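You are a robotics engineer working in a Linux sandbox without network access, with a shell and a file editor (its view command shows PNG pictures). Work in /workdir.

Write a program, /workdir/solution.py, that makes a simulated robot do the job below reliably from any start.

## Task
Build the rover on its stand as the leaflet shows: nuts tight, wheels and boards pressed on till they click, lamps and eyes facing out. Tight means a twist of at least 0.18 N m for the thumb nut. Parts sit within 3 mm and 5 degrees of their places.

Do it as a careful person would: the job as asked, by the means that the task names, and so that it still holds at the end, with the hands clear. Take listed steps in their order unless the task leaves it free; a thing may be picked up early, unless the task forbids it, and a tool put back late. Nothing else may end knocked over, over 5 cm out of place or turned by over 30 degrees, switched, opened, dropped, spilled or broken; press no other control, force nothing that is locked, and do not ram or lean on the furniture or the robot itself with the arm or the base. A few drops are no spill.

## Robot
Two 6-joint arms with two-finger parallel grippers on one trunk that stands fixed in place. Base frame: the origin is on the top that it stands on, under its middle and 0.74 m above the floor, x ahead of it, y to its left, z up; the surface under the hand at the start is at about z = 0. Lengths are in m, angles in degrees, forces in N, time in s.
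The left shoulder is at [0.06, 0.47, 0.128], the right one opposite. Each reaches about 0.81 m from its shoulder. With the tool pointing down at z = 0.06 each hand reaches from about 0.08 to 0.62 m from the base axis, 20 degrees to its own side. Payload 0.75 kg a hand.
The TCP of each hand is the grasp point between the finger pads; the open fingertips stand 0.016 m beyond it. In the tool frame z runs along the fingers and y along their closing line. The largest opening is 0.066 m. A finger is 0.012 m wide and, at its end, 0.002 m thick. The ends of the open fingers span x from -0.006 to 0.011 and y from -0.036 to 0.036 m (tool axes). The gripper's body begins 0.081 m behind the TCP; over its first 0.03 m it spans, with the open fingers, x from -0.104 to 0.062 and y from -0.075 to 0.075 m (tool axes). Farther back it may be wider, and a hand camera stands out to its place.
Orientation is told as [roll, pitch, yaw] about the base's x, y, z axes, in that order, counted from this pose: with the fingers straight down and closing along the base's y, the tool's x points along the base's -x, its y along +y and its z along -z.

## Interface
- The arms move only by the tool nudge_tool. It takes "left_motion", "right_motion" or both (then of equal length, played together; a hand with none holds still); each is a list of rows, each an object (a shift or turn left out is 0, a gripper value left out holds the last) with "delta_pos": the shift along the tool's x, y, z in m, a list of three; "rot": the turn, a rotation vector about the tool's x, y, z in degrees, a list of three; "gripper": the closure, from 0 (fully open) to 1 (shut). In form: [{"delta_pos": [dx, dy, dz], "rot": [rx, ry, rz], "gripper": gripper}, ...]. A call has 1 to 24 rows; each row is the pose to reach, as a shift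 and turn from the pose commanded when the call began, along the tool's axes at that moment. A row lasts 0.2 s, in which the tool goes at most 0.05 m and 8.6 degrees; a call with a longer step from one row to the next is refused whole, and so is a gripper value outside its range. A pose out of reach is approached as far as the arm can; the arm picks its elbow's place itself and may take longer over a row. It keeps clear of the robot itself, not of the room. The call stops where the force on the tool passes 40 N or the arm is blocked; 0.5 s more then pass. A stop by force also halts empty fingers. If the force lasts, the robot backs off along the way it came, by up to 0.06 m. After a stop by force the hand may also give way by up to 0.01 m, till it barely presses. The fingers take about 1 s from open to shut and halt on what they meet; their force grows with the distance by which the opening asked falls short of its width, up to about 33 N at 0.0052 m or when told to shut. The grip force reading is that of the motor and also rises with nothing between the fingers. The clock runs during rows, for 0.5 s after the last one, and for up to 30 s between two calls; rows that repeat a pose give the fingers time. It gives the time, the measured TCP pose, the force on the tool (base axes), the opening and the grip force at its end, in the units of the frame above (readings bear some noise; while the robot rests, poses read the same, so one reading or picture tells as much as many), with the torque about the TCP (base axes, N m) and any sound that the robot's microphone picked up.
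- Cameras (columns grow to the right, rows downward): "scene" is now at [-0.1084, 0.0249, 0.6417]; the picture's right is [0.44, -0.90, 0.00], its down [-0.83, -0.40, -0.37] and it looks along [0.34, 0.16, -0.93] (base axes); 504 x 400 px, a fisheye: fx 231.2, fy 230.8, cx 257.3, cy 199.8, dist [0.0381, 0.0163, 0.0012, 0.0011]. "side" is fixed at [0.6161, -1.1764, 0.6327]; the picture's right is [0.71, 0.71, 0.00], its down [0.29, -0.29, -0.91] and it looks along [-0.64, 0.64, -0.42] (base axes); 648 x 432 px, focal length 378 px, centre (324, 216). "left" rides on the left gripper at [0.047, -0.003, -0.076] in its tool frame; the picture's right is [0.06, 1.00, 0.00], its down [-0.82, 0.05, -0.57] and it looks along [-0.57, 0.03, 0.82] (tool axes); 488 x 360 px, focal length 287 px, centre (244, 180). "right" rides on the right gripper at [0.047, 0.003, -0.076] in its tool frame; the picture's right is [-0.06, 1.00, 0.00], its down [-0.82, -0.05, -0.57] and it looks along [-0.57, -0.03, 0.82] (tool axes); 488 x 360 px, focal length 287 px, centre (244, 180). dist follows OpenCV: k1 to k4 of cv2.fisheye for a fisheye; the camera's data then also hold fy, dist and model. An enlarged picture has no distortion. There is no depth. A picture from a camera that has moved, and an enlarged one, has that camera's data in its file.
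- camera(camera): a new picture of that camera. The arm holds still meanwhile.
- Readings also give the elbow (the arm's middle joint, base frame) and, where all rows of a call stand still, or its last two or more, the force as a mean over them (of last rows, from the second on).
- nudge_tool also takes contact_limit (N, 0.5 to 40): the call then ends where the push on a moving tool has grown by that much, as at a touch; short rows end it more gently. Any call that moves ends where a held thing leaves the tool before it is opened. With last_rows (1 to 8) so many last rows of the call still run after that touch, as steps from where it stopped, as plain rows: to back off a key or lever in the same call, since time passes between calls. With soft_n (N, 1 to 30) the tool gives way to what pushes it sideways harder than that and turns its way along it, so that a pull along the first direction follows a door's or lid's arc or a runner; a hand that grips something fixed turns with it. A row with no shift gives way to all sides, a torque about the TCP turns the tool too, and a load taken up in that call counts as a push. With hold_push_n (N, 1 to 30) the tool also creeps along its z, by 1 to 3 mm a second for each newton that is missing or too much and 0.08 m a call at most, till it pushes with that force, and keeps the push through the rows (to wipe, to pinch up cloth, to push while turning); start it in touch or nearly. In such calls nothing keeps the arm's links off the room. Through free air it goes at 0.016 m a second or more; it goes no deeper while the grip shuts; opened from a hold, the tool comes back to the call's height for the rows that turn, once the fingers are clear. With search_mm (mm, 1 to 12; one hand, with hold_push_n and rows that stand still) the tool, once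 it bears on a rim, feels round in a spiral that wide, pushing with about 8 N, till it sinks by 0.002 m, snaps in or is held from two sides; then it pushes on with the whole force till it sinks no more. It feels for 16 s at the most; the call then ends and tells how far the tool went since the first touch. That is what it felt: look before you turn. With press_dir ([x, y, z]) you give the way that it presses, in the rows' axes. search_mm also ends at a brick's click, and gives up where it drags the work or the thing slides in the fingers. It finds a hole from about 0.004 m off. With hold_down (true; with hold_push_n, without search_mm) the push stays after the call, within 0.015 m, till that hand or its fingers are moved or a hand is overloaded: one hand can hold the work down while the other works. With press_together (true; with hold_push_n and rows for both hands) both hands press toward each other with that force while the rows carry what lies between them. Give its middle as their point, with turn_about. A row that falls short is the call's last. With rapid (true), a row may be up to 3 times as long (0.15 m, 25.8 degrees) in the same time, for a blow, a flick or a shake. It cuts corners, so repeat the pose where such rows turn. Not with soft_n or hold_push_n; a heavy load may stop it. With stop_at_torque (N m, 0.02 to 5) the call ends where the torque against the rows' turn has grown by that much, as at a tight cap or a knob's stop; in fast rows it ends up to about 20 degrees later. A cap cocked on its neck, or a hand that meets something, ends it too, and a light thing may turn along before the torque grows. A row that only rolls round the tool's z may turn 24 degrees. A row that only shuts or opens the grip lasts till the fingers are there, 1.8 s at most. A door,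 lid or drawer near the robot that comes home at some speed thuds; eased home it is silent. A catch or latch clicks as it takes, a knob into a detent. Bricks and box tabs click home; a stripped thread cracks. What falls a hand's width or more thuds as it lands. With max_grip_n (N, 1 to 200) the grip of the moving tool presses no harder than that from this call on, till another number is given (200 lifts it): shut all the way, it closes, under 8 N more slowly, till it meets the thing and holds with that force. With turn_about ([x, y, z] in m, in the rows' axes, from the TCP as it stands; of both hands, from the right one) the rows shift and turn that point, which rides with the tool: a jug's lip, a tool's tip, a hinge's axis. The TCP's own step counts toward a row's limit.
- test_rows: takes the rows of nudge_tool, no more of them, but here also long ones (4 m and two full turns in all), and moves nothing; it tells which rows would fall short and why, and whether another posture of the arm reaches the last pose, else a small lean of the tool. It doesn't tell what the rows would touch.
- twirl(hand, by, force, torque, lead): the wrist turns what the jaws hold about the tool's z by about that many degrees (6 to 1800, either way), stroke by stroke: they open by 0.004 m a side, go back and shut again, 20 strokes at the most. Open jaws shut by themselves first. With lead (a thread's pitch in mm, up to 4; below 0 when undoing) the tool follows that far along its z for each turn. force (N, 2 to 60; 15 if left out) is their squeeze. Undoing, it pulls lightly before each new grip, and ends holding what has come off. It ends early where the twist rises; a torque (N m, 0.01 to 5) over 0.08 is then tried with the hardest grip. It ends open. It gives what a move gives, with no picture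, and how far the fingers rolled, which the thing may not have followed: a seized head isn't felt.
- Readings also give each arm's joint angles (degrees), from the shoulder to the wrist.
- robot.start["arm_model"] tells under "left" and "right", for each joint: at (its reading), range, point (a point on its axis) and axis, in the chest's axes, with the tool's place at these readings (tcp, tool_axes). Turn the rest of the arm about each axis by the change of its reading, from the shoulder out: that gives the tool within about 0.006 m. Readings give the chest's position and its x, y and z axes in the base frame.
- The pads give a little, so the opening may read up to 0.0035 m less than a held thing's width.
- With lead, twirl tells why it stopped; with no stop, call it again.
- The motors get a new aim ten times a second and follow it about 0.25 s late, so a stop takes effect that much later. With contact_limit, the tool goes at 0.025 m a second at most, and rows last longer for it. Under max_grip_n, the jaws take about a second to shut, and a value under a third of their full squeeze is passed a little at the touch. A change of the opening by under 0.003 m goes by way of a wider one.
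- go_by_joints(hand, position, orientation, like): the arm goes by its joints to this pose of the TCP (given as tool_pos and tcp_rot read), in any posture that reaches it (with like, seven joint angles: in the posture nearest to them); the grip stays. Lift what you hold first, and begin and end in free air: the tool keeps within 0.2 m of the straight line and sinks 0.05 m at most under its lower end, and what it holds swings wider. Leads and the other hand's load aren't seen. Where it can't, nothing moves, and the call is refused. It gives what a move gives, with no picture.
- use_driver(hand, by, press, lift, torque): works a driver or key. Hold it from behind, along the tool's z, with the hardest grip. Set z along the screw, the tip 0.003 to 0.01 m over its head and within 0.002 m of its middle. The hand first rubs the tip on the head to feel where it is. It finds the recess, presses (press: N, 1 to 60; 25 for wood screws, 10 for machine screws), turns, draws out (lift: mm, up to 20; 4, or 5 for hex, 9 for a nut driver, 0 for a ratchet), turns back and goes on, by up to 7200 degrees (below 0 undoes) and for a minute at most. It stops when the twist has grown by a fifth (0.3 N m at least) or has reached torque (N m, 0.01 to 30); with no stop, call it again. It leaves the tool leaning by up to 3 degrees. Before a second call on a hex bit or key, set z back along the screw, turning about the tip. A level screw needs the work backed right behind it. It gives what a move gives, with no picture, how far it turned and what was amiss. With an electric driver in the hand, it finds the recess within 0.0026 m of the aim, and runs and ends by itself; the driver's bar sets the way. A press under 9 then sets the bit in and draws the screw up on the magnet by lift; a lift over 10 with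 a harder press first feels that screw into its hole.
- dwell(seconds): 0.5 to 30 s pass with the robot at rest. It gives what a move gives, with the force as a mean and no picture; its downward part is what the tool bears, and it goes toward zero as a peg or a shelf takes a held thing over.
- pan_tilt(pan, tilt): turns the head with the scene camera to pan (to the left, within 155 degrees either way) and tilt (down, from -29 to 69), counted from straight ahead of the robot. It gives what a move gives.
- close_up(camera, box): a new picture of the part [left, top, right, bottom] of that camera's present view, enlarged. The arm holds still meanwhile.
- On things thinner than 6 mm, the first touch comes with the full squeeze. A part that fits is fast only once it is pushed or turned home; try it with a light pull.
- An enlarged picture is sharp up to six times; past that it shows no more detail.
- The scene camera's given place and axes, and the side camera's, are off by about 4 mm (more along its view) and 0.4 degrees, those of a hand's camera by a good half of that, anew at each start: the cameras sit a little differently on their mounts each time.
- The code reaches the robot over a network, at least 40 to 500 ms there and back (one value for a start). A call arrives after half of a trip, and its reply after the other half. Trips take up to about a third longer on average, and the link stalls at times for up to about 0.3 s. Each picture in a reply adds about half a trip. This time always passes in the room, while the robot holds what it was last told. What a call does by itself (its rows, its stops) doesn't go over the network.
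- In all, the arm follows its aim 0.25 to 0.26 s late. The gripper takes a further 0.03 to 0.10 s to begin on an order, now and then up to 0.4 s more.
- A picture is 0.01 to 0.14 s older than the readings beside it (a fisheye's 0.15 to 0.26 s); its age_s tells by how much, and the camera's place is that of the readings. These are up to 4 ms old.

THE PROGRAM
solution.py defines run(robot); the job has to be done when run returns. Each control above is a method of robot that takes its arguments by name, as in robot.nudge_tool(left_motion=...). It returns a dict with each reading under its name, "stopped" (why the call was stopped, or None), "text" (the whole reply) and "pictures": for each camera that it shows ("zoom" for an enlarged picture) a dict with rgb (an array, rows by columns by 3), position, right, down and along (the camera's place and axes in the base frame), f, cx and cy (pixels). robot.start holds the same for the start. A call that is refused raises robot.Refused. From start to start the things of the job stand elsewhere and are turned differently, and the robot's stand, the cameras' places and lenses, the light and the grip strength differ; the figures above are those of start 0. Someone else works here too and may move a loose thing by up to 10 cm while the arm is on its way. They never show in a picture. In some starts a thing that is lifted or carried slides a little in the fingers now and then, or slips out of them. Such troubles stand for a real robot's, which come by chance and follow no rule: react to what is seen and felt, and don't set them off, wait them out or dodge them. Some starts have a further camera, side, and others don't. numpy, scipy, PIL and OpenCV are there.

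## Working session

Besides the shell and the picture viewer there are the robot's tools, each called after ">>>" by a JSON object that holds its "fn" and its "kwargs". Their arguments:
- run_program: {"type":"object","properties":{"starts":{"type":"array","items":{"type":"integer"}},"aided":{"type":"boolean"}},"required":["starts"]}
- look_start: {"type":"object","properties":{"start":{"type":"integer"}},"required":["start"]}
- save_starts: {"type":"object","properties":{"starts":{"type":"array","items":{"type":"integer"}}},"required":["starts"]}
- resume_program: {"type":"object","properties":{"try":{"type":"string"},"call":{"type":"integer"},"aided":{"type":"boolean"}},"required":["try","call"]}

Start 0 reads:
clock: 0.0
left_tool_pos: [0.3954, 0.4696, 0.2034]
left_tcp_rot: [0.1, 0.8, 0.0]
left_ft_force: [-0.3, -0.3, 0.9]
left_wrist_torque: [-0.01, -0.04, -0.05]
left_gripper_width: 0.066
left_finger_force: 0.1
left_joint angles: [0.2, -3.8, 0.0, 99.2, -0.1, 85.5, 0.1]
left_elbow: [0.1015, 0.4694, 0.43]
right_tool_pos: [0.3089, -0.4391, 0.3289]
right_tcp_rot: [0.0, 0.6, 0.1]
right_ft_force: [-0.1, -0.5, -0.1]
right_wrist_torque: [0.0, 0.01, -0.01]
right_gripper_width: 0.066
right_finger_force: 0.0
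right_joint angles: [6.9, -17.1, 0.0, 88.4, 0.1, 109.4, 6.8]
right_elbow: [0.0284, -0.4716, 0.4317]
chest position: [0.0001, 0.0, 0.1279]
chest axes: [[1.0, 0.0004, 0.0], [-0.0004, 1.0, 0.0], [0.0, 0.0, 1.0]]
head pan, tilt: [25.8, 68.0]
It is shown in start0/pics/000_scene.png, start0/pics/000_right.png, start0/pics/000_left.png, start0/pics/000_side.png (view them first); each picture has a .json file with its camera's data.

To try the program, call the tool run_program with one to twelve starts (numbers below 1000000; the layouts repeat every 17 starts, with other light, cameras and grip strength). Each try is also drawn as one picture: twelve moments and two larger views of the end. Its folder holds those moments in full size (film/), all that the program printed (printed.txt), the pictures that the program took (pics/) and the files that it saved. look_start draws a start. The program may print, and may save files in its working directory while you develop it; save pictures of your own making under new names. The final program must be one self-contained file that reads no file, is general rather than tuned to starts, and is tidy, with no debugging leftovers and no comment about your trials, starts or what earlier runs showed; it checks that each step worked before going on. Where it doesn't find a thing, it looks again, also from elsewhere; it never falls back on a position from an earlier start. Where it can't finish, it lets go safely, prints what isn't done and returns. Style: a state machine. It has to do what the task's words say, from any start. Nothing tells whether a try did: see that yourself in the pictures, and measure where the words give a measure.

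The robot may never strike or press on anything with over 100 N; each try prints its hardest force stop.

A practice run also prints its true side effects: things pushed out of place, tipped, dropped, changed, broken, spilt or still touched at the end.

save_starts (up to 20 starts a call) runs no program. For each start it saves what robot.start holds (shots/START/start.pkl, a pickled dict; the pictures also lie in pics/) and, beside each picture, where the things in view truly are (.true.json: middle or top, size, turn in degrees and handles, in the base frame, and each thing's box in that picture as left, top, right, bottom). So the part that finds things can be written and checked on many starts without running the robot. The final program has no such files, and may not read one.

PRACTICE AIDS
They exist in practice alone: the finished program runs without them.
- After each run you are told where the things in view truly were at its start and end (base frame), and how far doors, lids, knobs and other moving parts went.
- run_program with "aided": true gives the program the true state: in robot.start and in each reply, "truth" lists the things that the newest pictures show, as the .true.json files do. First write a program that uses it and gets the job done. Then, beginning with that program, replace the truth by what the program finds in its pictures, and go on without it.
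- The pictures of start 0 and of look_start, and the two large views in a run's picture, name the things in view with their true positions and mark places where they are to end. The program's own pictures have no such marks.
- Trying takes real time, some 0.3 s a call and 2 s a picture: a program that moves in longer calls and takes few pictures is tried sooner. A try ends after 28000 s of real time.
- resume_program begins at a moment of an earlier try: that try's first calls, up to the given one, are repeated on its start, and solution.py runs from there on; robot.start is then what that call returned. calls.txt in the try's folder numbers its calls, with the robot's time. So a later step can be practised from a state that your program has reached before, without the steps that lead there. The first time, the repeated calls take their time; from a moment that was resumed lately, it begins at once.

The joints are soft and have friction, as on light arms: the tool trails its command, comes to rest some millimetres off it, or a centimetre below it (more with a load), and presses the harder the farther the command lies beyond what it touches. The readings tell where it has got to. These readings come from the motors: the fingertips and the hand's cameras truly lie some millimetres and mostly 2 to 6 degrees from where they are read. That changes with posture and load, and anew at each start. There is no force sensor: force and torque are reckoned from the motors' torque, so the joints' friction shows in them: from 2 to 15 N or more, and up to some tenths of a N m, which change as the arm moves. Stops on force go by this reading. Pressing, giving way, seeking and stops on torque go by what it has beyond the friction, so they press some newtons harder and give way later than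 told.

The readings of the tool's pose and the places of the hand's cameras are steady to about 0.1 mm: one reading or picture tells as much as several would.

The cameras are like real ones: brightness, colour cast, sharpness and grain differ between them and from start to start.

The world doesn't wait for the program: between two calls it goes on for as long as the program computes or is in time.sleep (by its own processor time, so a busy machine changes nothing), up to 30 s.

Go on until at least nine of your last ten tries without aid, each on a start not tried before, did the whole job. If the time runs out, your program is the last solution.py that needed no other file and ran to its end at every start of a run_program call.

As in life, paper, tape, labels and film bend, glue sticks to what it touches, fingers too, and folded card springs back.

```bash
cd /workdir; ls -laR . | head -50; for f in start0/pics/*.json; do echo $f; cat $f; echo; done; nproc; free -g; python3 --version
```

```text
.:
total 16
drwxr-xr-x  4 agent agent 4096 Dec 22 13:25 .
drwxr-xr-x 22 root  root  4096 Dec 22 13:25 ..
drwxr-xr-x  2 agent agent 4096 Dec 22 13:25 pics
drwxr-xr-x  3 agent agent 4096 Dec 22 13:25 start0

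./pics:
total 8
drwxr-xr-x 2 agent agent 4096 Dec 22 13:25 .
drwxr-xr-x 4 agent agent 4096 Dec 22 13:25 ..

./start0:
total 12
drwxr-xr-x 3 agent agent 4096 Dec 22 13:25 .
drwxr-xr-x 4 agent agent 4096 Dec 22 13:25 ..
drwxr-xr-x 2 agent agent 4096 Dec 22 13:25 pics

./start0/pics:
total 1060
drwxr-xr-x 2 agent agent   4096 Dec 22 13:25 .
drwxr-xr-x 3 agent agent   4096 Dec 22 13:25 ..
-rw-r--r-- 1 agent agent    197 Jan  1  1970 000_left.json
-rw-r--r-- 1 agent agent 188373 Jan  1  1970 000_left.png
-rw-r--r-- 1 agent agent    201 Jan  1  1970 000_right.json
-rw-r--r-- 1 agent agent 180500 Jan  1  1970 000_right.png
-rw-r--r-- 1 agent agent    271 Jan  1  1970 000_scene.json
-rw-r--r-- 1 agent agent 284104 Jan  1  1970 000_scene.png
-rw-r--r-- 1 agent agent    197 Jan  1  1970 000_side.json
-rw-r--r-- 1 agent agent 398771 Jan  1  1970 000_side.png
start0/pics/000_left.json
{"position": [0.3492, 0.4661, 0.2785], "right": [-0.059, 0.9982, 0.0026], "down": [0.8245, 0.0473, 0.5638], "along": [0.5627, 0.0354, -0.8259], "f": 287.1, "cx": 244.0, "cy": 180.0, "age_s": 0.042}
start0/pics/000_right.json
{"position": [0.2624, -0.4366, 0.4058], "right": [0.0584, 0.9983, -0.0009], "down": [0.8228, -0.0476, 0.5663], "along": [0.5653, -0.0338, -0.8242], "f": 287.1, "cx": 244.0, "cy": 180.0, "age_s": 0.047}
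start0/pics/000_scene.json
{"position": [-0.1084, 0.0249, 0.6417], "right": [0.4358, -0.9, 0.0], "down": [-0.8347, -0.4042, -0.3741], "along": [0.3367, 0.1631, -0.9274], "f": 231.2, "cx": 257.3, "cy": 199.8, "fy": 230.8, "dist": [0.0381, 0.0163, 0.0012, 0.0011], "model": "fisheye", "age_s": 0.251}
start0/pics/000_side.json
{"position": [0.6161, -1.1764, 0.6327], "right": [0.7086, 0.7056, 0.0], "down": [0.293, -0.2943, -0.9097], "along": [-0.6419, 0.6446, -0.4153], "f": 377.7, "cx": 324.0, "cy": 216.0, "age_s": 0.025}
2
               total        used        free      shared  buff/cache   available
Mem:               3           0           3           0           0           3
Swap:              0           0           0
Python 3.13.15
```

View /workdir/start0/pics/000_scene.png

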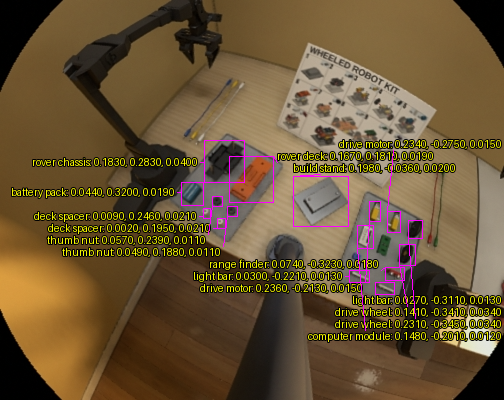

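View /workdir/start0/pics/000_right.png

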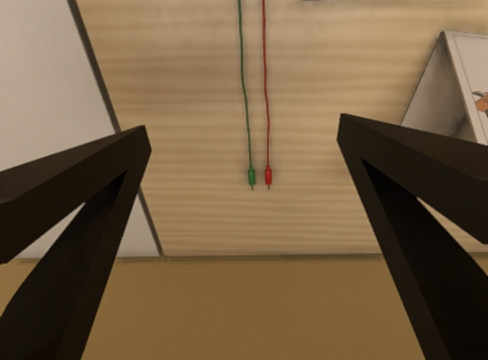

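View /workdir/start0/pics/000_left.png

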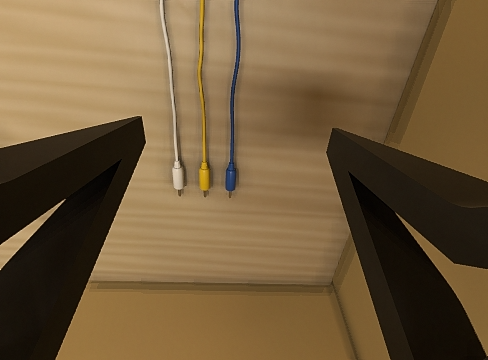

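View /workdir/start0/pics/000_side.png

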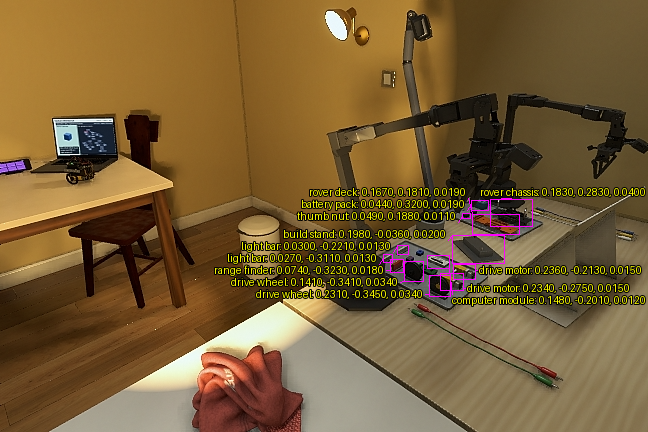

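>>> {"fn": "save_starts", "kwargs": {"starts": [0,1,2,3,4,5,6,7,8,9,10,11,12,13,14,15,16]}}

```text
shots/0: start.pkl, pics/000_scene.true.json, pics/000_right.true.json, pics/000_left.true.json, pics/000_side.true.json
shots/1: start.pkl, pics/000_scene.true.json, pics/000_right.true.json, pics/000_left.true.json, pics/000_side.true.json
shots/2: start.pkl, pics/000_scene.true.json, pics/000_right.true.json, pics/000_left.true.json, pics/000_side.true.json
shots/3: start.pkl, pics/000_scene.true.json, pics/000_right.true.json, pics/000_left.true.json, pics/000_side.true.json
shots/4: start.pkl, pics/000_scene.true.json, pics/000_right.true.json, pics/000_left.true.json, pics/000_side.true.json
shots/5: start.pkl, pics/000_scene.true.json, pics/000_right.true.json, pics/000_left.true.json, pics/000_side.true.json
shots/6: start.pkl, pics/000_scene.true.json, pics/000_right.true.json, pics/000_left.true.json, pics/000_side.true.json
shots/7: start.pkl, pics/000_scene.true.json, pics/000_right.true.json, pics/000_left.true.json, pics/000_side.true.json
shots/8: start.pkl, pics/000_scene.true.json, pics/000_right.true.json, pics/000_left.true.json, pics/000_side.true.json
shots/9: start.pkl, pics/000_scene.true.json, pics/000_right.true.json, pics/000_left.true.json, pics/000_side.true.json
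shots/10: start.pkl, pics/000_scene.true.json, pics/000_right.true.json, pics/000_left.true.json, pics/000_side.true.json
shots/11: start.pkl, pics/000_scene.true.json, pics/000_right.true.json, pics/000_left.true.json, pics/000_side.true.json
shots/12: start.pkl, pics/000_scene.true.json, pics/000_right.true.json, pics/000_left.true.json, pics/000_side.true.json
shots/13: start.pkl, pics/000_scene.true.json, pics/000_right.true.json, pics/000_left.true.json, pics/000_side.true.json
shots/14: start.pkl, pics/000_scene.true.json, pics/000_right.true.json, pics/000_left.true.json, pics/000_side.true.json
shots/15: start.pkl, pics/000_scene.true.json, pics/000_right.true.json, pics/000_left.true.json, pics/000_side.true.json
shots/16: start.pkl, pics/000_scene.true.json, pics/000_right.true.json, pics/000_left.true.json, pics/000_side.true.json
```

```bash
cd /workdir; cat > solution.py <<'E'
def run(robot):
    s=robot.start
    for k,v in s.items():
        if k!='pictures': print(k, repr(v)[:3000])
    print([a for a in dir(robot) if not a.startswith('_')])
    for box in ([270,35,440,190],[285,50,365,115],[340,75,420,140],[275,90,355,155],[330,115,410,180],[370,85,440,150],[175,130,285,240],[285,165,360,235],[335,190,440,305]):
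        r=robot.close_up(camera='scene',box=box)
        print({k:(v if k!='pictures' else {c:{a:(b if a!='rgb' else b.shape) for a,b in p.items()} for c,p in v.items()}) for k,v in r.items() if k!='truth'})
E
```

```text
(no output)
```

>>> {"fn": "run_program", "kwargs": {"starts": [0], "aided": true}}

```text
start 0: the program ran to its end; ended at 3 s after 9 calls; force stops 0; side effects: none; picture: runs/002_start0/film.png
truly, at the start (base frame, m): build stand middle [0.198, -0.036, 0.02], turned -124.0 degrees; rover chassis middle [0.183, 0.283, 0.04], turned -98.0 degrees; battery pack middle [0.044, 0.32, 0.019], turned -98.0 degrees; rover deck middle [0.167, 0.181, 0.019], turned -98.0 degrees; range finder middle [0.074, -0.323, 0.018], turned -92.0 degrees; drive motor middle [0.234, -0.275, 0.015], turned -2.0 degrees; deck spacer middle [0.009, 0.246, 0.021], turned -98.0 degrees; light bar middle [0.03, -0.221, 0.013], turned 178.0 degrees; drive motor middle [0.236, -0.213, 0.015], turned -2.0 degrees; deck spacer middle [0.002, 0.195, 0.021], turned -98.0 degrees; light bar middle [0.027, -0.311, 0.013], turned 178.0 degrees; drive wheel middle [0.141, -0.341, 0.034], turned -2.0 degrees; drive wheel middle [0.231, -0.345, 0.034], turned -2.0 degrees; thumb nut middle [0.057, 0.239, 0.011], turned -98.0 degrees; thumb nut middle [0.049, 0.188, 0.011], turned -98.0 degrees; computer module middle [0.148, -0.201, 0.012], turned -92.0 degrees
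truly, at the end (base frame, m): build stand middle [0.198, -0.036, 0.02], turned -124.0 degrees; rover chassis middle [0.183, 0.283, 0.04], turned -98.0 degrees; battery pack middle [0.044, 0.32, 0.019], turned -98.0 degrees; rover deck middle [0.167, 0.181, 0.019], turned -98.0 degrees; range finder middle [0.074, -0.323, 0.018], turned -92.0 degrees; drive motor middle [0.234, -0.275, 0.015], turned -2.0 degrees; deck spacer middle [0.009, 0.246, 0.021], turned -98.0 degrees; light bar middle [0.03, -0.221, 0.013], turned 178.0 degrees; drive motor middle [0.236, -0.213, 0.015], turned -2.0 degrees; deck spacer middle [0.002, 0.195, 0.021], turned -98.0 degrees; light bar middle [0.027, -0.311, 0.013], turned 178.0 degrees; drive wheel middle [0.141, -0.341, 0.034], turned -2.0 degrees; drive wheel middle [0.231, -0.345, 0.034], turned -2.0 degrees; thumb nut middle [0.057, 0.239, 0.011], turned -98.0 degrees; thumb nut middle [0.049, 0.188, 0.011], turned -98.0 degrees; computer module middle [0.148, -0.201, 0.012], turned -92.0 degrees
s': 0.254, 'rgb': (504, 504, 3)}}}
{'stopped': None, 'text': '5.43 times; it has an f, cx and cy of its own', '5.43 times; it has an f, cx and cy of its own': '', 'pictures': {'zoom': {'position': array([-0.1084,  0.0249,  0.6417]), 'right': array([ 0.4355, -0.9002,  0.    ]), 'down': array([-0.8348, -0.4039, -0.3741]), 'along': array([ 0.3368,  0.1629, -0.9274]), 'f': 1254.3, 'cx': -97.4, 'cy': 713.5, 'age_s': 0.253, 'rgb': (504, 504, 3)}}}
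{'stopped': None, 'text': '4.66 times; it has an f, cx and cy of its own', '4.66 times; it has an f, cx and cy of its own': '', 'pictures': {'zoom': {'position': array([-0.1084,  0.0249,  0.6417]), 'right': array([ 0.4355, -0.9002,  0.    ]), 'down': array([-0.8348, -0.4039, -0.3741]), 'along': array([ 0.3368,  0.1629, -0.9274]), 'f': 1076.5, 'cx': -349.9, 'cy': 536.9, 'age_s': 0.228, 'rgb': (504, 504, 3)}}}
{'stopped': None, 'text': '4.14 times; it has an f, cx and cy of its own', '4.14 times; it has an f, cx and cy of its own': '', 'pictures': {'zoom': {'position': array([-0.1084,  0.0249,  0.6417]), 'right': array([ 0.4355, -0.9002,  0.    ]), 'down': array([-0.8348, -0.4039, -0.3741]), 'along': array([ 0.3368,  0.1629, -0.9274]), 'f': 958.1, 'cx': -509.8, 'cy': 683.6, 'age_s': 0.25, 'rgb': (504, 504, 3)}}}
{'stopped': None, 'text': '4.31 times; it has an f, cx and cy of its own', '4.31 times; it has an f, cx and cy of its own': '', 'pictures': {'zoom': {'position': array([-0.1084,  0.0249,  0.6417]), 'right': array([ 0.4355, -0.9002,  0.    ]), 'down': array([-0.8348, -0.4039, -0.3741]), 'along': array([ 0.3368,  0.1629, -0.9274]), 'f': 996.3, 'cx': 379.8, 'cy': 321.9, 'age_s': 0.249, 'rgb': (504, 504, 3)}}}
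{'stopped': None, 'text': '6.15 times; it has an f, cx and cy of its own', '6.15 times; it has an f, cx and cy of its own': '', 'pictures': {'zoom': {'position': array([-0.1084,  0.0249,  0.6417]), 'right': array([ 0.4355, -0.9002,  0.    ]), 'down': array([-0.8348, -0.4039, -0.3741]), 'along': array([ 0.3368,  0.1629, -0.9274]), 'f': 1421.4, 'cx': -171.5, 'cy': 250.7, 'age_s': 0.248, 'rgb': (504, 504, 3)}}}
{'stopped': None, 'text': '3.14 times; it has an f, cx and cy of its own', '3.14 times; it has an f, cx and cy of its own': '', 'pictures': {'zoom': {'position': array([-0.1084,  0.0249,  0.6417]), 'right': array([ 0.4355, -0.9002,  0.    ]), 'down': array([-0.8348, -0.4039, -0.3741]), 'along': array([ 0.3368,  0.1629, -0.9274]), 'f': 725.9, 'cx': -252.6, 'cy': 52.6, 'age_s': 0.236, 'rgb': (504, 504, 3)}}}
```

```bash
cd /workdir; ls -R runs | head -60; cat runs/002_start0/printed.txt | cut -c1-3500 | head -40; cat runs/002_start0/calls.txt; cat shots/0/pics/000_scene.true.json
```

```text
runs:
002_start0

runs/002_start0:
calls.txt
film
film.png
pics
printed.txt
solution.py

runs/002_start0/film:
00_0s.png
01_0s.png
02_0s.png
03_0s.png
04_0s.png
05_0s.png
06_3s.png
07_3s.png
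08_3s.png
09_3s.png
10_3s.png
11_3s.png

runs/002_start0/pics:
000_left.json
000_left.png
000_right.json
000_right.png
000_scene.json
000_scene.png
000_side.json
000_side.png
001_zoom.json
001_zoom.png
002_zoom.json
002_zoom.png
003_zoom.json
003_zoom.png
004_zoom.json
004_zoom.png
005_zoom.json
005_zoom.png
006_zoom.json
006_zoom.png
007_zoom.json
007_zoom.png
008_zoom.json
008_zoom.png
009_zoom.json
009_zoom.png
stopped None
text 'clock: 0.0\nleft_tool_pos: [0.3954, 0.4696, 0.2034]\nleft_tcp_rot: [0.1, 0.8, 0.0]\nleft_ft_force: [-0.3, -0.3, 0.9]\nleft_wrist_torque: [-0.01, -0.04, -0.05]\nleft_gripper_width: 0.066\nleft_finger_force: 0.1\nleft_joint angles: [0.2, -3.8, 0.0, 99.2, -0.1, 85.5, 0.1]\nleft_elbow: [0.1015, 0.4694, 0.43]\nright_tool_pos: [0.3089, -0.4391, 0.3289]\nright_tcp_rot: [0.0, 0.6, 0.1]\nright_ft_force: [-0.1, -0.5, -0.1]\nright_wrist_torque: [0.0, 0.01, -0.01]\nright_gripper_width: 0.066\nright_finger_force: 0.0\nright_joint angles: [6.9, -17.1, 0.0, 88.4, 0.1, 109.4, 6.8]\nright_elbow: [0.0284, -0.4716, 0.4317]\nchest position: [0.0001, 0.0, 0.1279]\nchest axes: [[1.0, 0.0004, 0.0], [-0.0004, 1.0, 0.0], [0.0, 0.0, 1.0]]\nhead pan, tilt: [25.8, 68.0]'
clock 0.0
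left_tool_pos [0.3954, 0.4696, 0.2034]
left_tcp_rot [0.1, 0.8, 0.0]
left_ft_force [-0.3, -0.3, 0.9]
left_wrist_torque [-0.01, -0.04, -0.05]
left_gripper_width 0.066
left_finger_force 0.1
left_joint angles [0.2, -3.8, 0.0, 99.2, -0.1, 85.5, 0.1]
left_elbow [0.1015, 0.4694, 0.43]
right_tool_pos [0.3089, -0.4391, 0.3289]
right_tcp_rot [0.0, 0.6, 0.1]
right_ft_force [-0.1, -0.5, -0.1]
right_wrist_torque [0.0, 0.01, -0.01]
right_gripper_width 0.066
right_finger_force 0.0
right_joint angles [6.9, -17.1, 0.0, 88.4, 0.1, 109.4, 6.8]
right_elbow [0.0284, -0.4716, 0.4317]
chest position [0.0001, 0.0, 0.1279]
chest axes [[1.0, 0.0004, 0.0], [-0.0004, 1.0, 0.0], [0.0, 0.0, 1.0]]
head pan, tilt [25.8, 68.0]
truth [{'name': 'build stand', 'centre': [0.198, -0.036, 0.02], 'size': [0.104, 0.144, 0.039], 'yaw': -124.0, 'tilt': 0, 'foot_top_z': [0.0, 0.039]}, {'name': 'rover chassis', 'centre': [0.183, 0.283, 0.04], 'size': [0.086, 0.142, 0.067], 'yaw': -98.0, 'tilt': 0, 'foot_top_z': [0.006, 0.073]}, {'name': 'battery pack', 'centre': [0.044, 0.32, 0.019], 'size': [0.034, 0.058, 0.03], 'yaw': -98.0, 'tilt': 0, 'foot_top_z': [0.004, 0.034]}, {'name': 'rover deck', 'centre': [0.167, 0.181, 0.019], 'size': [0.06, 0.153, 0.011], 'yaw': -98.0, 'tilt': 0, 'foot_top_z': [0.013, 0.024]}, {'name': 'range finder', 'centre': [0.074, -0.323, 0.018], 'size': [0.044, 0.015, 0.027], 'yaw': -92.0, 'tilt': 0, 'foot_top_z': [0.004, 0.031]}, {'name': 'drive motor', 'centre': [0.234, -0.275, 0.015], 'size': [0.064, 0.022, 0.031], 'yaw': -2.0, 'tilt': 90, 'foot_top_z': [0.004, 0.026]}, {'name': 'deck spacer', 'centre': [0.009, 0.246, 0.021], 'size': [0.016, 0.016, 0.034], 'yaw': -98.0, 'tilt': 0, 'foot_top_z': [0.004, 0.038]}, {'name': 'light bar', 'centre': [0.03, -0.221, 0.013], 'size': [0.006, 0.052, 0.017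], 'yaw': 178.0, 'tilt': 0, 'foot_top_z': [0.004, 0.021]}, {'name': 'drive motor', 'centre': [0.236, -0.213, 0.015], 'size': [0.064, 0.022, 0.031], 'yaw': -2.0, 'tilt': 90, 'foot_top_z': [0.004, 0.026]}, {'name': 'deck spacer', 'centre': [0.002, 0.195, 0.021], 'size': [0.016, 0.016, 0.034], 'yaw': -98.0, 'tilt': 0, 'foot_top_z': [0.004, 0.038]}, {'name': 'light bar', 'centre': [0.027, -0.311, 0.013], 'size': [0.006, 0.052, 0.017], 'yaw': 178.0, 'tilt': 0, 'foot_top_z': [0.004, 0.021]}, {'name': 'drive wheel', 'centre': [0.141, -0.341, 0.034], 'size': [0.06, 0.06, 0.018], 'yaw': -2.0, 'tilt': 90, 'foot_top_z': [0.001, 0.066]}, {'name': 'drive wheel', 'centre': [0.231, -0.345, 0.034], 'size': [0.06, 0.06, 0.018], 'yaw': -2.0, 'tilt': 90, 'foot_top_z': [0.001, 0.066]}, {'name': 'thumb nut', 'centre': [0.057, 0.239, 0.011], 'size': [0.026, 0.026, 0.014], 'yaw': -98.0, 'tilt': 0, 'foot_top_z': [0.004, 0.018]}, {'name': 'thumb nut', 'centre': [0.049, 0.188, 0.011], 'size': [0.026, 0.026, 0.014], 'yaw': -98.0, 'tilt': 0, 'foot_top_z': [0.004, 0.018]}, {'name': 'computer module', 'centre': [0.148, -0.201, 0.012], 'size': [0.03, 0.06, 0.016], 'yaw': -92.0, 'tilt': 0, 'foot_top_z': [0.004, 0.02]}]
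arm_model {'left': {'at': [0.17, -3.77, 0.0, 99.16, -0.14, 85.47, 0.11], 'range': [[-175.0, 175.0], [-104.0, 70.0], [0.0, 0.0], [2.0, 178.0], [-175.0, 175.0], [-105.0, 126.0], [-175.0, 175.0]], 'point': [[0.06, 0.47, -0.048], [0.06, 0.47, 0.0], [0.06, 0.47, 0.0], [0.0997, 0.4699, 0.3033], [0.2988, 0.4693, 0.2845], [0.3983, 0.469, 0.2752], [0.3968, 0.4692, 0.1704]], 'axis': [[0.0, 0.0, -1.0], [0.003, 1.0, 0.0], [0.0, 0.0, 0.0], [0.003, 1.0, 0.0], [-0.9956, 0.003, 0.0938], [0.0033, 1.0, 0.0025], [0.0149, -0.0025, 0.9999]], 'slides': [False, False, False, False, False, False, False], 'tcp': [0.3954, 0.4695, 0.0754], 'tool_axes': [[-0.9999, 0.0005, 0.0141], [0.0006, 1.0, 0.0025], [-0.0141, 0.0025, -0.9999]]}, 'right': {'at': [6.94, -17.1, 0.0, 88.38, 0.11, 109.4, 6.85], 'range': [[-175.0, 175.0], [-104.0, 70.0], [0.0, 0.0], [2.0, 178.0], [-175.0, 175.0], [-105.0, 126.0], [-175.0, 175.0]], 'point': [[0.06, -0.47, -0.048], [0.06, -0.47, 0.0], [0.06, -0.47, 0.0], [0.0289, -0.4738, 0.3043], [0.2169, -0.4509, 0.3685], [0.311, -0.4394, 0.4006], [0.3097, -0.4394, 0.2958]], 'axis': [[0.0, 0.0, 1.0], [-0.1209, 0.9927, 0.0], [0.0, 0.0, 0.0], [-0.1209, 0.9927, 0.0], [0.9401, 0.1145, 0.321], [-0.1215, 0.9926, 0.0018], [-0.0119, 0.0004, -0.9999]], 'slides': [False, False, False, False, False, False, False], 'tcp': [0.3087, -0.4394, 0.2009], 'tool_axes': [[-0.9999, -0.0015, 0.0111], [-0.0015, 1.0, 0.0004], [-0.0111, 0.0004, -0.9999]]}}
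['Refused', 'start']
{'stopped': None, 'text': '1.95 times; it has an f, cx and cy of its own', '1.95 times; it has an f, cx and cy of its own': '', 'pictures': {'zoom': {'position': array([-0.1084,  0.0249,  0.6417]), 'right': array([ 0.4355, -0.9002,  0.    ]), 'down': array([-0.8348, -0.4038, -0.3741]), 'along': array([ 0.3368,  0.1629, -0.9274]), 'f': 450.9, 'cx': -25.1, 'cy': 500.3, 'age_s': 0.257, 'rgb': (504, 504, 3)}}}
{'stopped': None, 'text': '4.88 times; it has an f, cx and cy of its own', '4.88 times; it has an f, cx and cy of its own': '', 'pictures': {'zoom': {'position': array([-0.1084,  0.0249,  0.6417]), 'right': array([ 0.4355, -0.9002,  0.    ]), 'down': array([-0.8348, -0.4038, -0.3741]), 'along': array([ 0.3368,  0.1629, -0.9274]), 'f': 1127.6, 'cx': -141.5, 'cy': 918.3, 'age_s': 0.256, 'rgb': (504, 504, 3)}}}
{'stopped': None, 'text': '4.09 times; it has an f, cx and cy of its own', '4.09 times; it has an f, cx and cy of its own': '', 'pictures': {'zoom': {'position': array([-0.1084,  0.0249,  0.6417]), 'right': array([ 0.4355, -0.9002,  0.    ]), 'down': array([-0.8348, -0.4039, -0.3741]), 'along': array([ 0.3368,  0.1629, -0.9274]), 'f': 945.7, 'cx': -359.1, 'cy': 713.4, 'age_s': 0.254, 'rgb': (504, 504, 3)}}}
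{'stopped': None, 'text': '5.43 times; it has an f, cx and cy of its own', '5.43 times; it has an f, cx and cy of its own': '', 'pictures': {'zoom': {'position': array([-0.1084,  0.0249,  0.6417]), 'right': array([ 0.4355, -0.9002,  0.    ]), 'down': array([-0.8348, -0.4039, -0.3741]), 'along': array([ 0.3368,  0.1629, -0.9274]), 'f': 1254.3, 'cx': -97.4, 'cy': 713.5, 'age_s': 0.253, 'rgb': (504, 504, 3)}}}
{'stopped': None, 'text': '4.66 times; it has an f, cx and cy of its own', '4.66 times; it has an f, cx and cy of its own': '', 'pictures': {'zoom': {'position': array([-0.1084,  0.0249,  0.6417]), 'right': array([ 0.4355, -0.9002,  0.    ]), 'down': array([-0.8348, -0.4039, -0.3741]), 'along': array([ 0.3368,  0.1629, -0.9274]), 'f': 1076.5, 'cx': -349.9, 'cy': 536.9, 'age_s': 0.228, 'rgb': (504, 504, 3)}}}
{'stopped': None, 'text': '4.14 times; it has an f, cx and cy of its own', '4.14 times; it has an f, cx and cy of its own': '', 'pictures': {'zoom': {'position': array([-0.1084,  0.0249,  0.6417]), 'right': array([ 0.4355, -0.9002,  0.    ]), 'down': array([-0.8348, -0.4039, -0.3741]), 'along': array([ 0.3368,  0.1629, -0.9274]), 'f': 958.1, 'cx': -509.8, 'cy': 683.6, 'age_s': 0.25, 'rgb': (504, 504, 3)}}}
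{'stopped': None, 'text': '4.31 times; it has an f, cx and cy of its own', '4.31 times; it has an f, cx and cy of its own': '', 'pictures': {'zoom': {'position': array([-0.1084,  0.0249,  0.6417]), 'right': array([ 0.4355, -0.9002,  0.    ]), 'down': array([-0.8348, -0.4039, -0.3741]), 'along': array([ 0.3368,  0.1629, -0.9274]), 'f': 996.3, 'cx': 379.8, 'cy': 321.9, 'age_s': 0.249, 'rgb': (504, 504, 3)}}}
{'stopped': None, 'text': '6.15 times; it has an f, cx and cy of its own', '6.15 times; it has an f, cx and cy of its own': '', 'pictures': {'zoom': {'position': array([-0.1084,  0.0249,  0.6417]), 'right': array([ 0.4355, -0.9002,  0.    ]), 'down': array([-0.8348, -0.4039, -0.3741]), 'along': array([ 0.3368,  0.1629, -0.9274]), 'f': 1421.4, 'cx': -171.5, 'cy': 250.7, 'age_s': 0.248, 'rgb': (504, 504, 3)}}}
{'stopped': None, 'text': '3.14 times; it has an f, cx and cy of its own', '3.14 times; it has an f, cx and cy of its own': '', 'pictures': {'zoom': {'position': array([-0.1084,  0.0249,  0.6417]), 'right': array([ 0.4355, -0.9002,  0.    ]), 'down': array([-0.8348, -0.4039, -0.3741]), 'along': array([ 0.3368,  0.1629, -0.9274]), 'f': 725.9, 'cx': -252.6, 'cy': 52.6, 'age_s': 0.236, 'rgb': (504, 504, 3)}}}
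1 0.1 s close_up
2 0.4 s close_up
3 0.7 s close_up
4 1.0 s close_up
5 1.4 s close_up
6 1.6 s close_up
7 1.9 s close_up
8 2.2 s close_up
9 2.5 s close_up
{"time_s": 0.0, "things": [{"name": "build stand", "centre": [0.198, -0.036, 0.02], "size": [0.104, 0.144, 0.039], "yaw": -124.0, "tilt": 0, "foot_top_z": [0.0, 0.039], "box": [293, 176, 348, 226]}, {"name": "rover chassis", "centre": [0.183, 0.283, 0.04], "size": [0.086, 0.142, 0.067], "yaw": -98.0, "tilt": 0, "foot_top_z": [0.006, 0.073], "box": [204, 140, 244, 182]}, {"name": "battery pack", "centre": [0.044, 0.32, 0.019], "size": [0.034, 0.058, 0.03], "yaw": -98.0, "tilt": 0, "foot_top_z": [0.004, 0.034], "box": [181, 182, 203, 205]}, {"name": "rover deck", "centre": [0.167, 0.181, 0.019], "size": [0.06, 0.153, 0.011], "yaw": -98.0, "tilt": 0, "foot_top_z": [0.013, 0.024], "box": [229, 156, 273, 202]}, {"name": "range finder", "centre": [0.074, -0.323, 0.018], "size": [0.044, 0.015, 0.027], "yaw": -92.0, "tilt": 0, "foot_top_z": [0.004, 0.031], "box": [385, 267, 404, 280]}, {"name": "drive motor", "centre": [0.234, -0.275, 0.015], "size": [0.064, 0.022, 0.031], "yaw": -2.0, "tilt": 90, "foot_top_z": [0.004, 0.026], "box": [387, 211, 400, 232]}, {"name": "deck spacer", "centre": [0.009, 0.246, 0.021], "size": [0.016, 0.016, 0.034], "yaw": -98.0, "tilt": 0, "foot_top_z": [0.004, 0.038], "box": [203, 208, 210, 218]}, {"name": "light bar", "centre": [0.03, -0.221, 0.013], "size": [0.006, 0.052, 0.017], "yaw": 178.0, "tilt": 0, "foot_top_z": [0.004, 0.021], "box": [349, 270, 369, 282]}, {"name": "drive motor", "centre": [0.236, -0.213, 0.015], "size": [0.064, 0.022, 0.031], "yaw": -2.0, "tilt": 90, "foot_top_z": [0.004, 0.026], "box": [369, 201, 380, 221]}, {"name": "deck spacer", "centre": [0.002, 0.195, 0.021], "size":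 [0.016, 0.016, 0.034], "yaw": -98.0, "tilt": 0, "foot_top_z": [0.004, 0.038], "box": [217, 218, 225, 228]}, {"name": "light bar", "centre": [0.027, -0.311, 0.013], "size": [0.006, 0.052, 0.017], "yaw": 178.0, "tilt": 0, "foot_top_z": [0.004, 0.021], "box": [375, 282, 394, 294]}, {"name": "drive wheel", "centre": [0.141, -0.341, 0.034], "size": [0.06, 0.06, 0.018], "yaw": -2.0, "tilt": 90, "foot_top_z": [0.001, 0.066], "box": [399, 244, 415, 265]}, {"name": "drive wheel", "centre": [0.231, -0.345, 0.034], "size": [0.06, 0.06, 0.018], "yaw": -2.0, "tilt": 90, "foot_top_z": [0.001, 0.066], "box": [408, 220, 422, 238]}, {"name": "thumb nut", "centre": [0.057, 0.239, 0.011], "size": [0.026, 0.026, 0.014], "yaw": -98.0, "tilt": 0, "foot_top_z": [0.004, 0.018], "box": [212, 196, 222, 206]}, {"name": "thumb nut", "centre": [0.049, 0.188, 0.011], "size": [0.026, 0.026, 0.014], "yaw": -98.0, "tilt": 0, "foot_top_z": [0.004, 0.018], "box": [227, 206, 237, 216]}, {"name": "computer module", "centre": [0.148, -0.201, 0.012], "size": [0.03, 0.06, 0.016], "yaw": -92.0, "tilt": 0, "foot_top_z": [0.004, 0.02], "box": [357, 225, 373, 248]}]}
```

View /workdir/runs/002_start0/film.png

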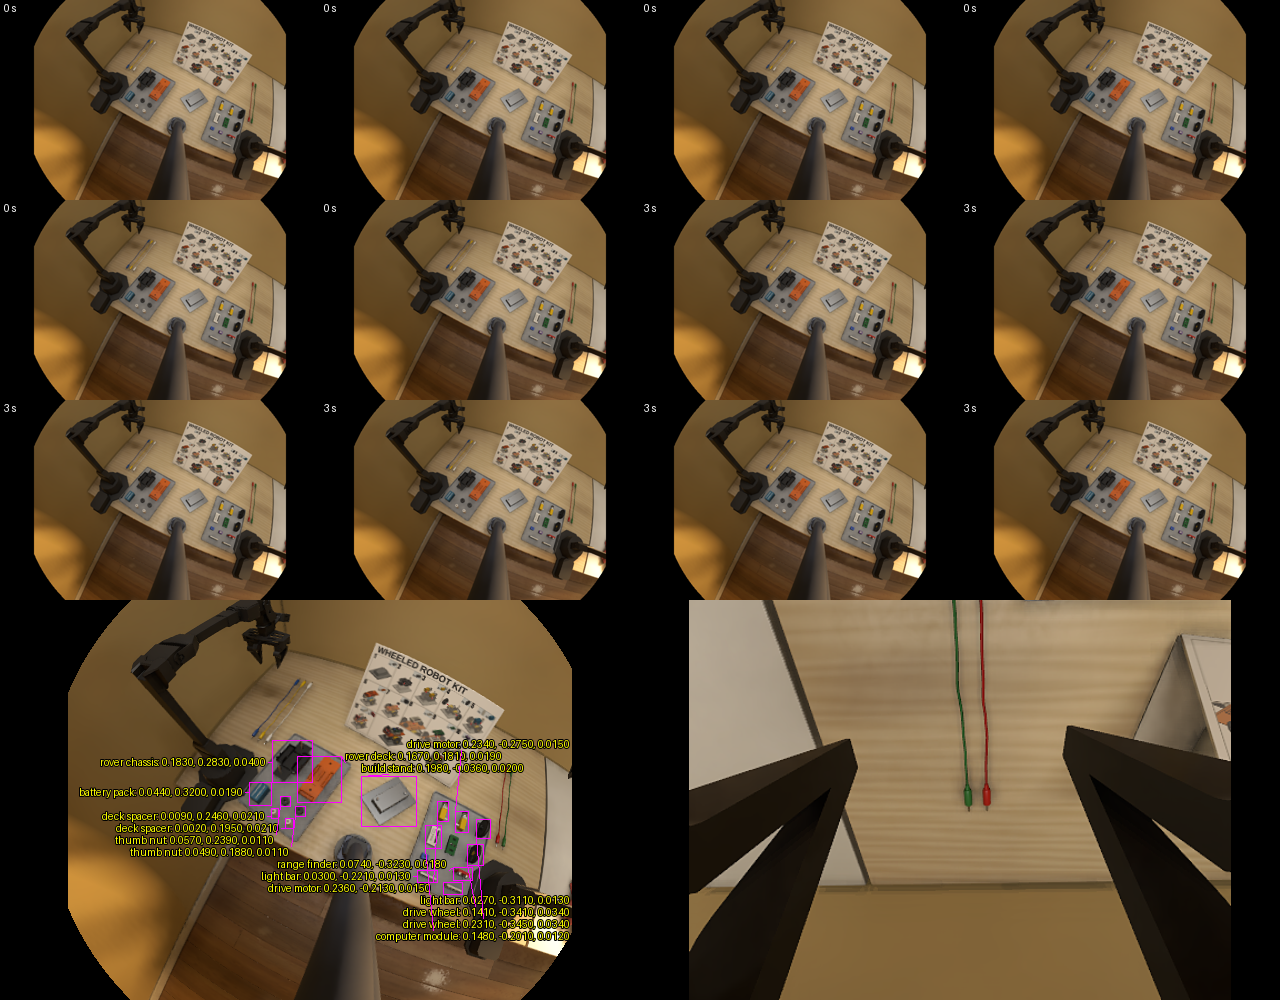

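```bash
cd /workdir; mkdir -p tools tmp; cat > tools/mont.py <<'E'
import sys
from PIL import Image, ImageDraw
def mont(files,out,cols=2,scale=1.0,label=True):
    ims=[Image.open(f).convert('RGB') for f in files]
    ims=[i.resize((int(i.width*scale),int(i.height*scale)),Image.LANCZOS) for i in ims]
    w=max(i.width for i in ims);h=max(i.height for i in ims)
    rows=(len(ims)+cols-1)//cols
    M=Image.new('RGB',(w*cols,h*rows))
    d=ImageDraw.Draw(M)
    for k,i in enumerate(ims):
        M.paste(i,((k%cols)*w,(k//cols)*h))
        if label: d.text(((k%cols)*w+3,(k//cols)*h+3),'/'.join(files[k].split('/')[-3:]).replace('pics/',''),fill=(255,255,0))
    M.save(out)
if __name__=='__main__':
    mont(sys.argv[4:],sys.argv[1],int(sys.argv[2]),float(sys.argv[3]))
E
P=runs/002_start0/pics; python3 tools/mont.py tmp/a.png 3 1.2 $P/00[1-6]_zoom.png;  python3 tools/mont.py tmp/b.png 3 1.3 $P/00[7-9]_zoom.png
```

```text
(no output)
```

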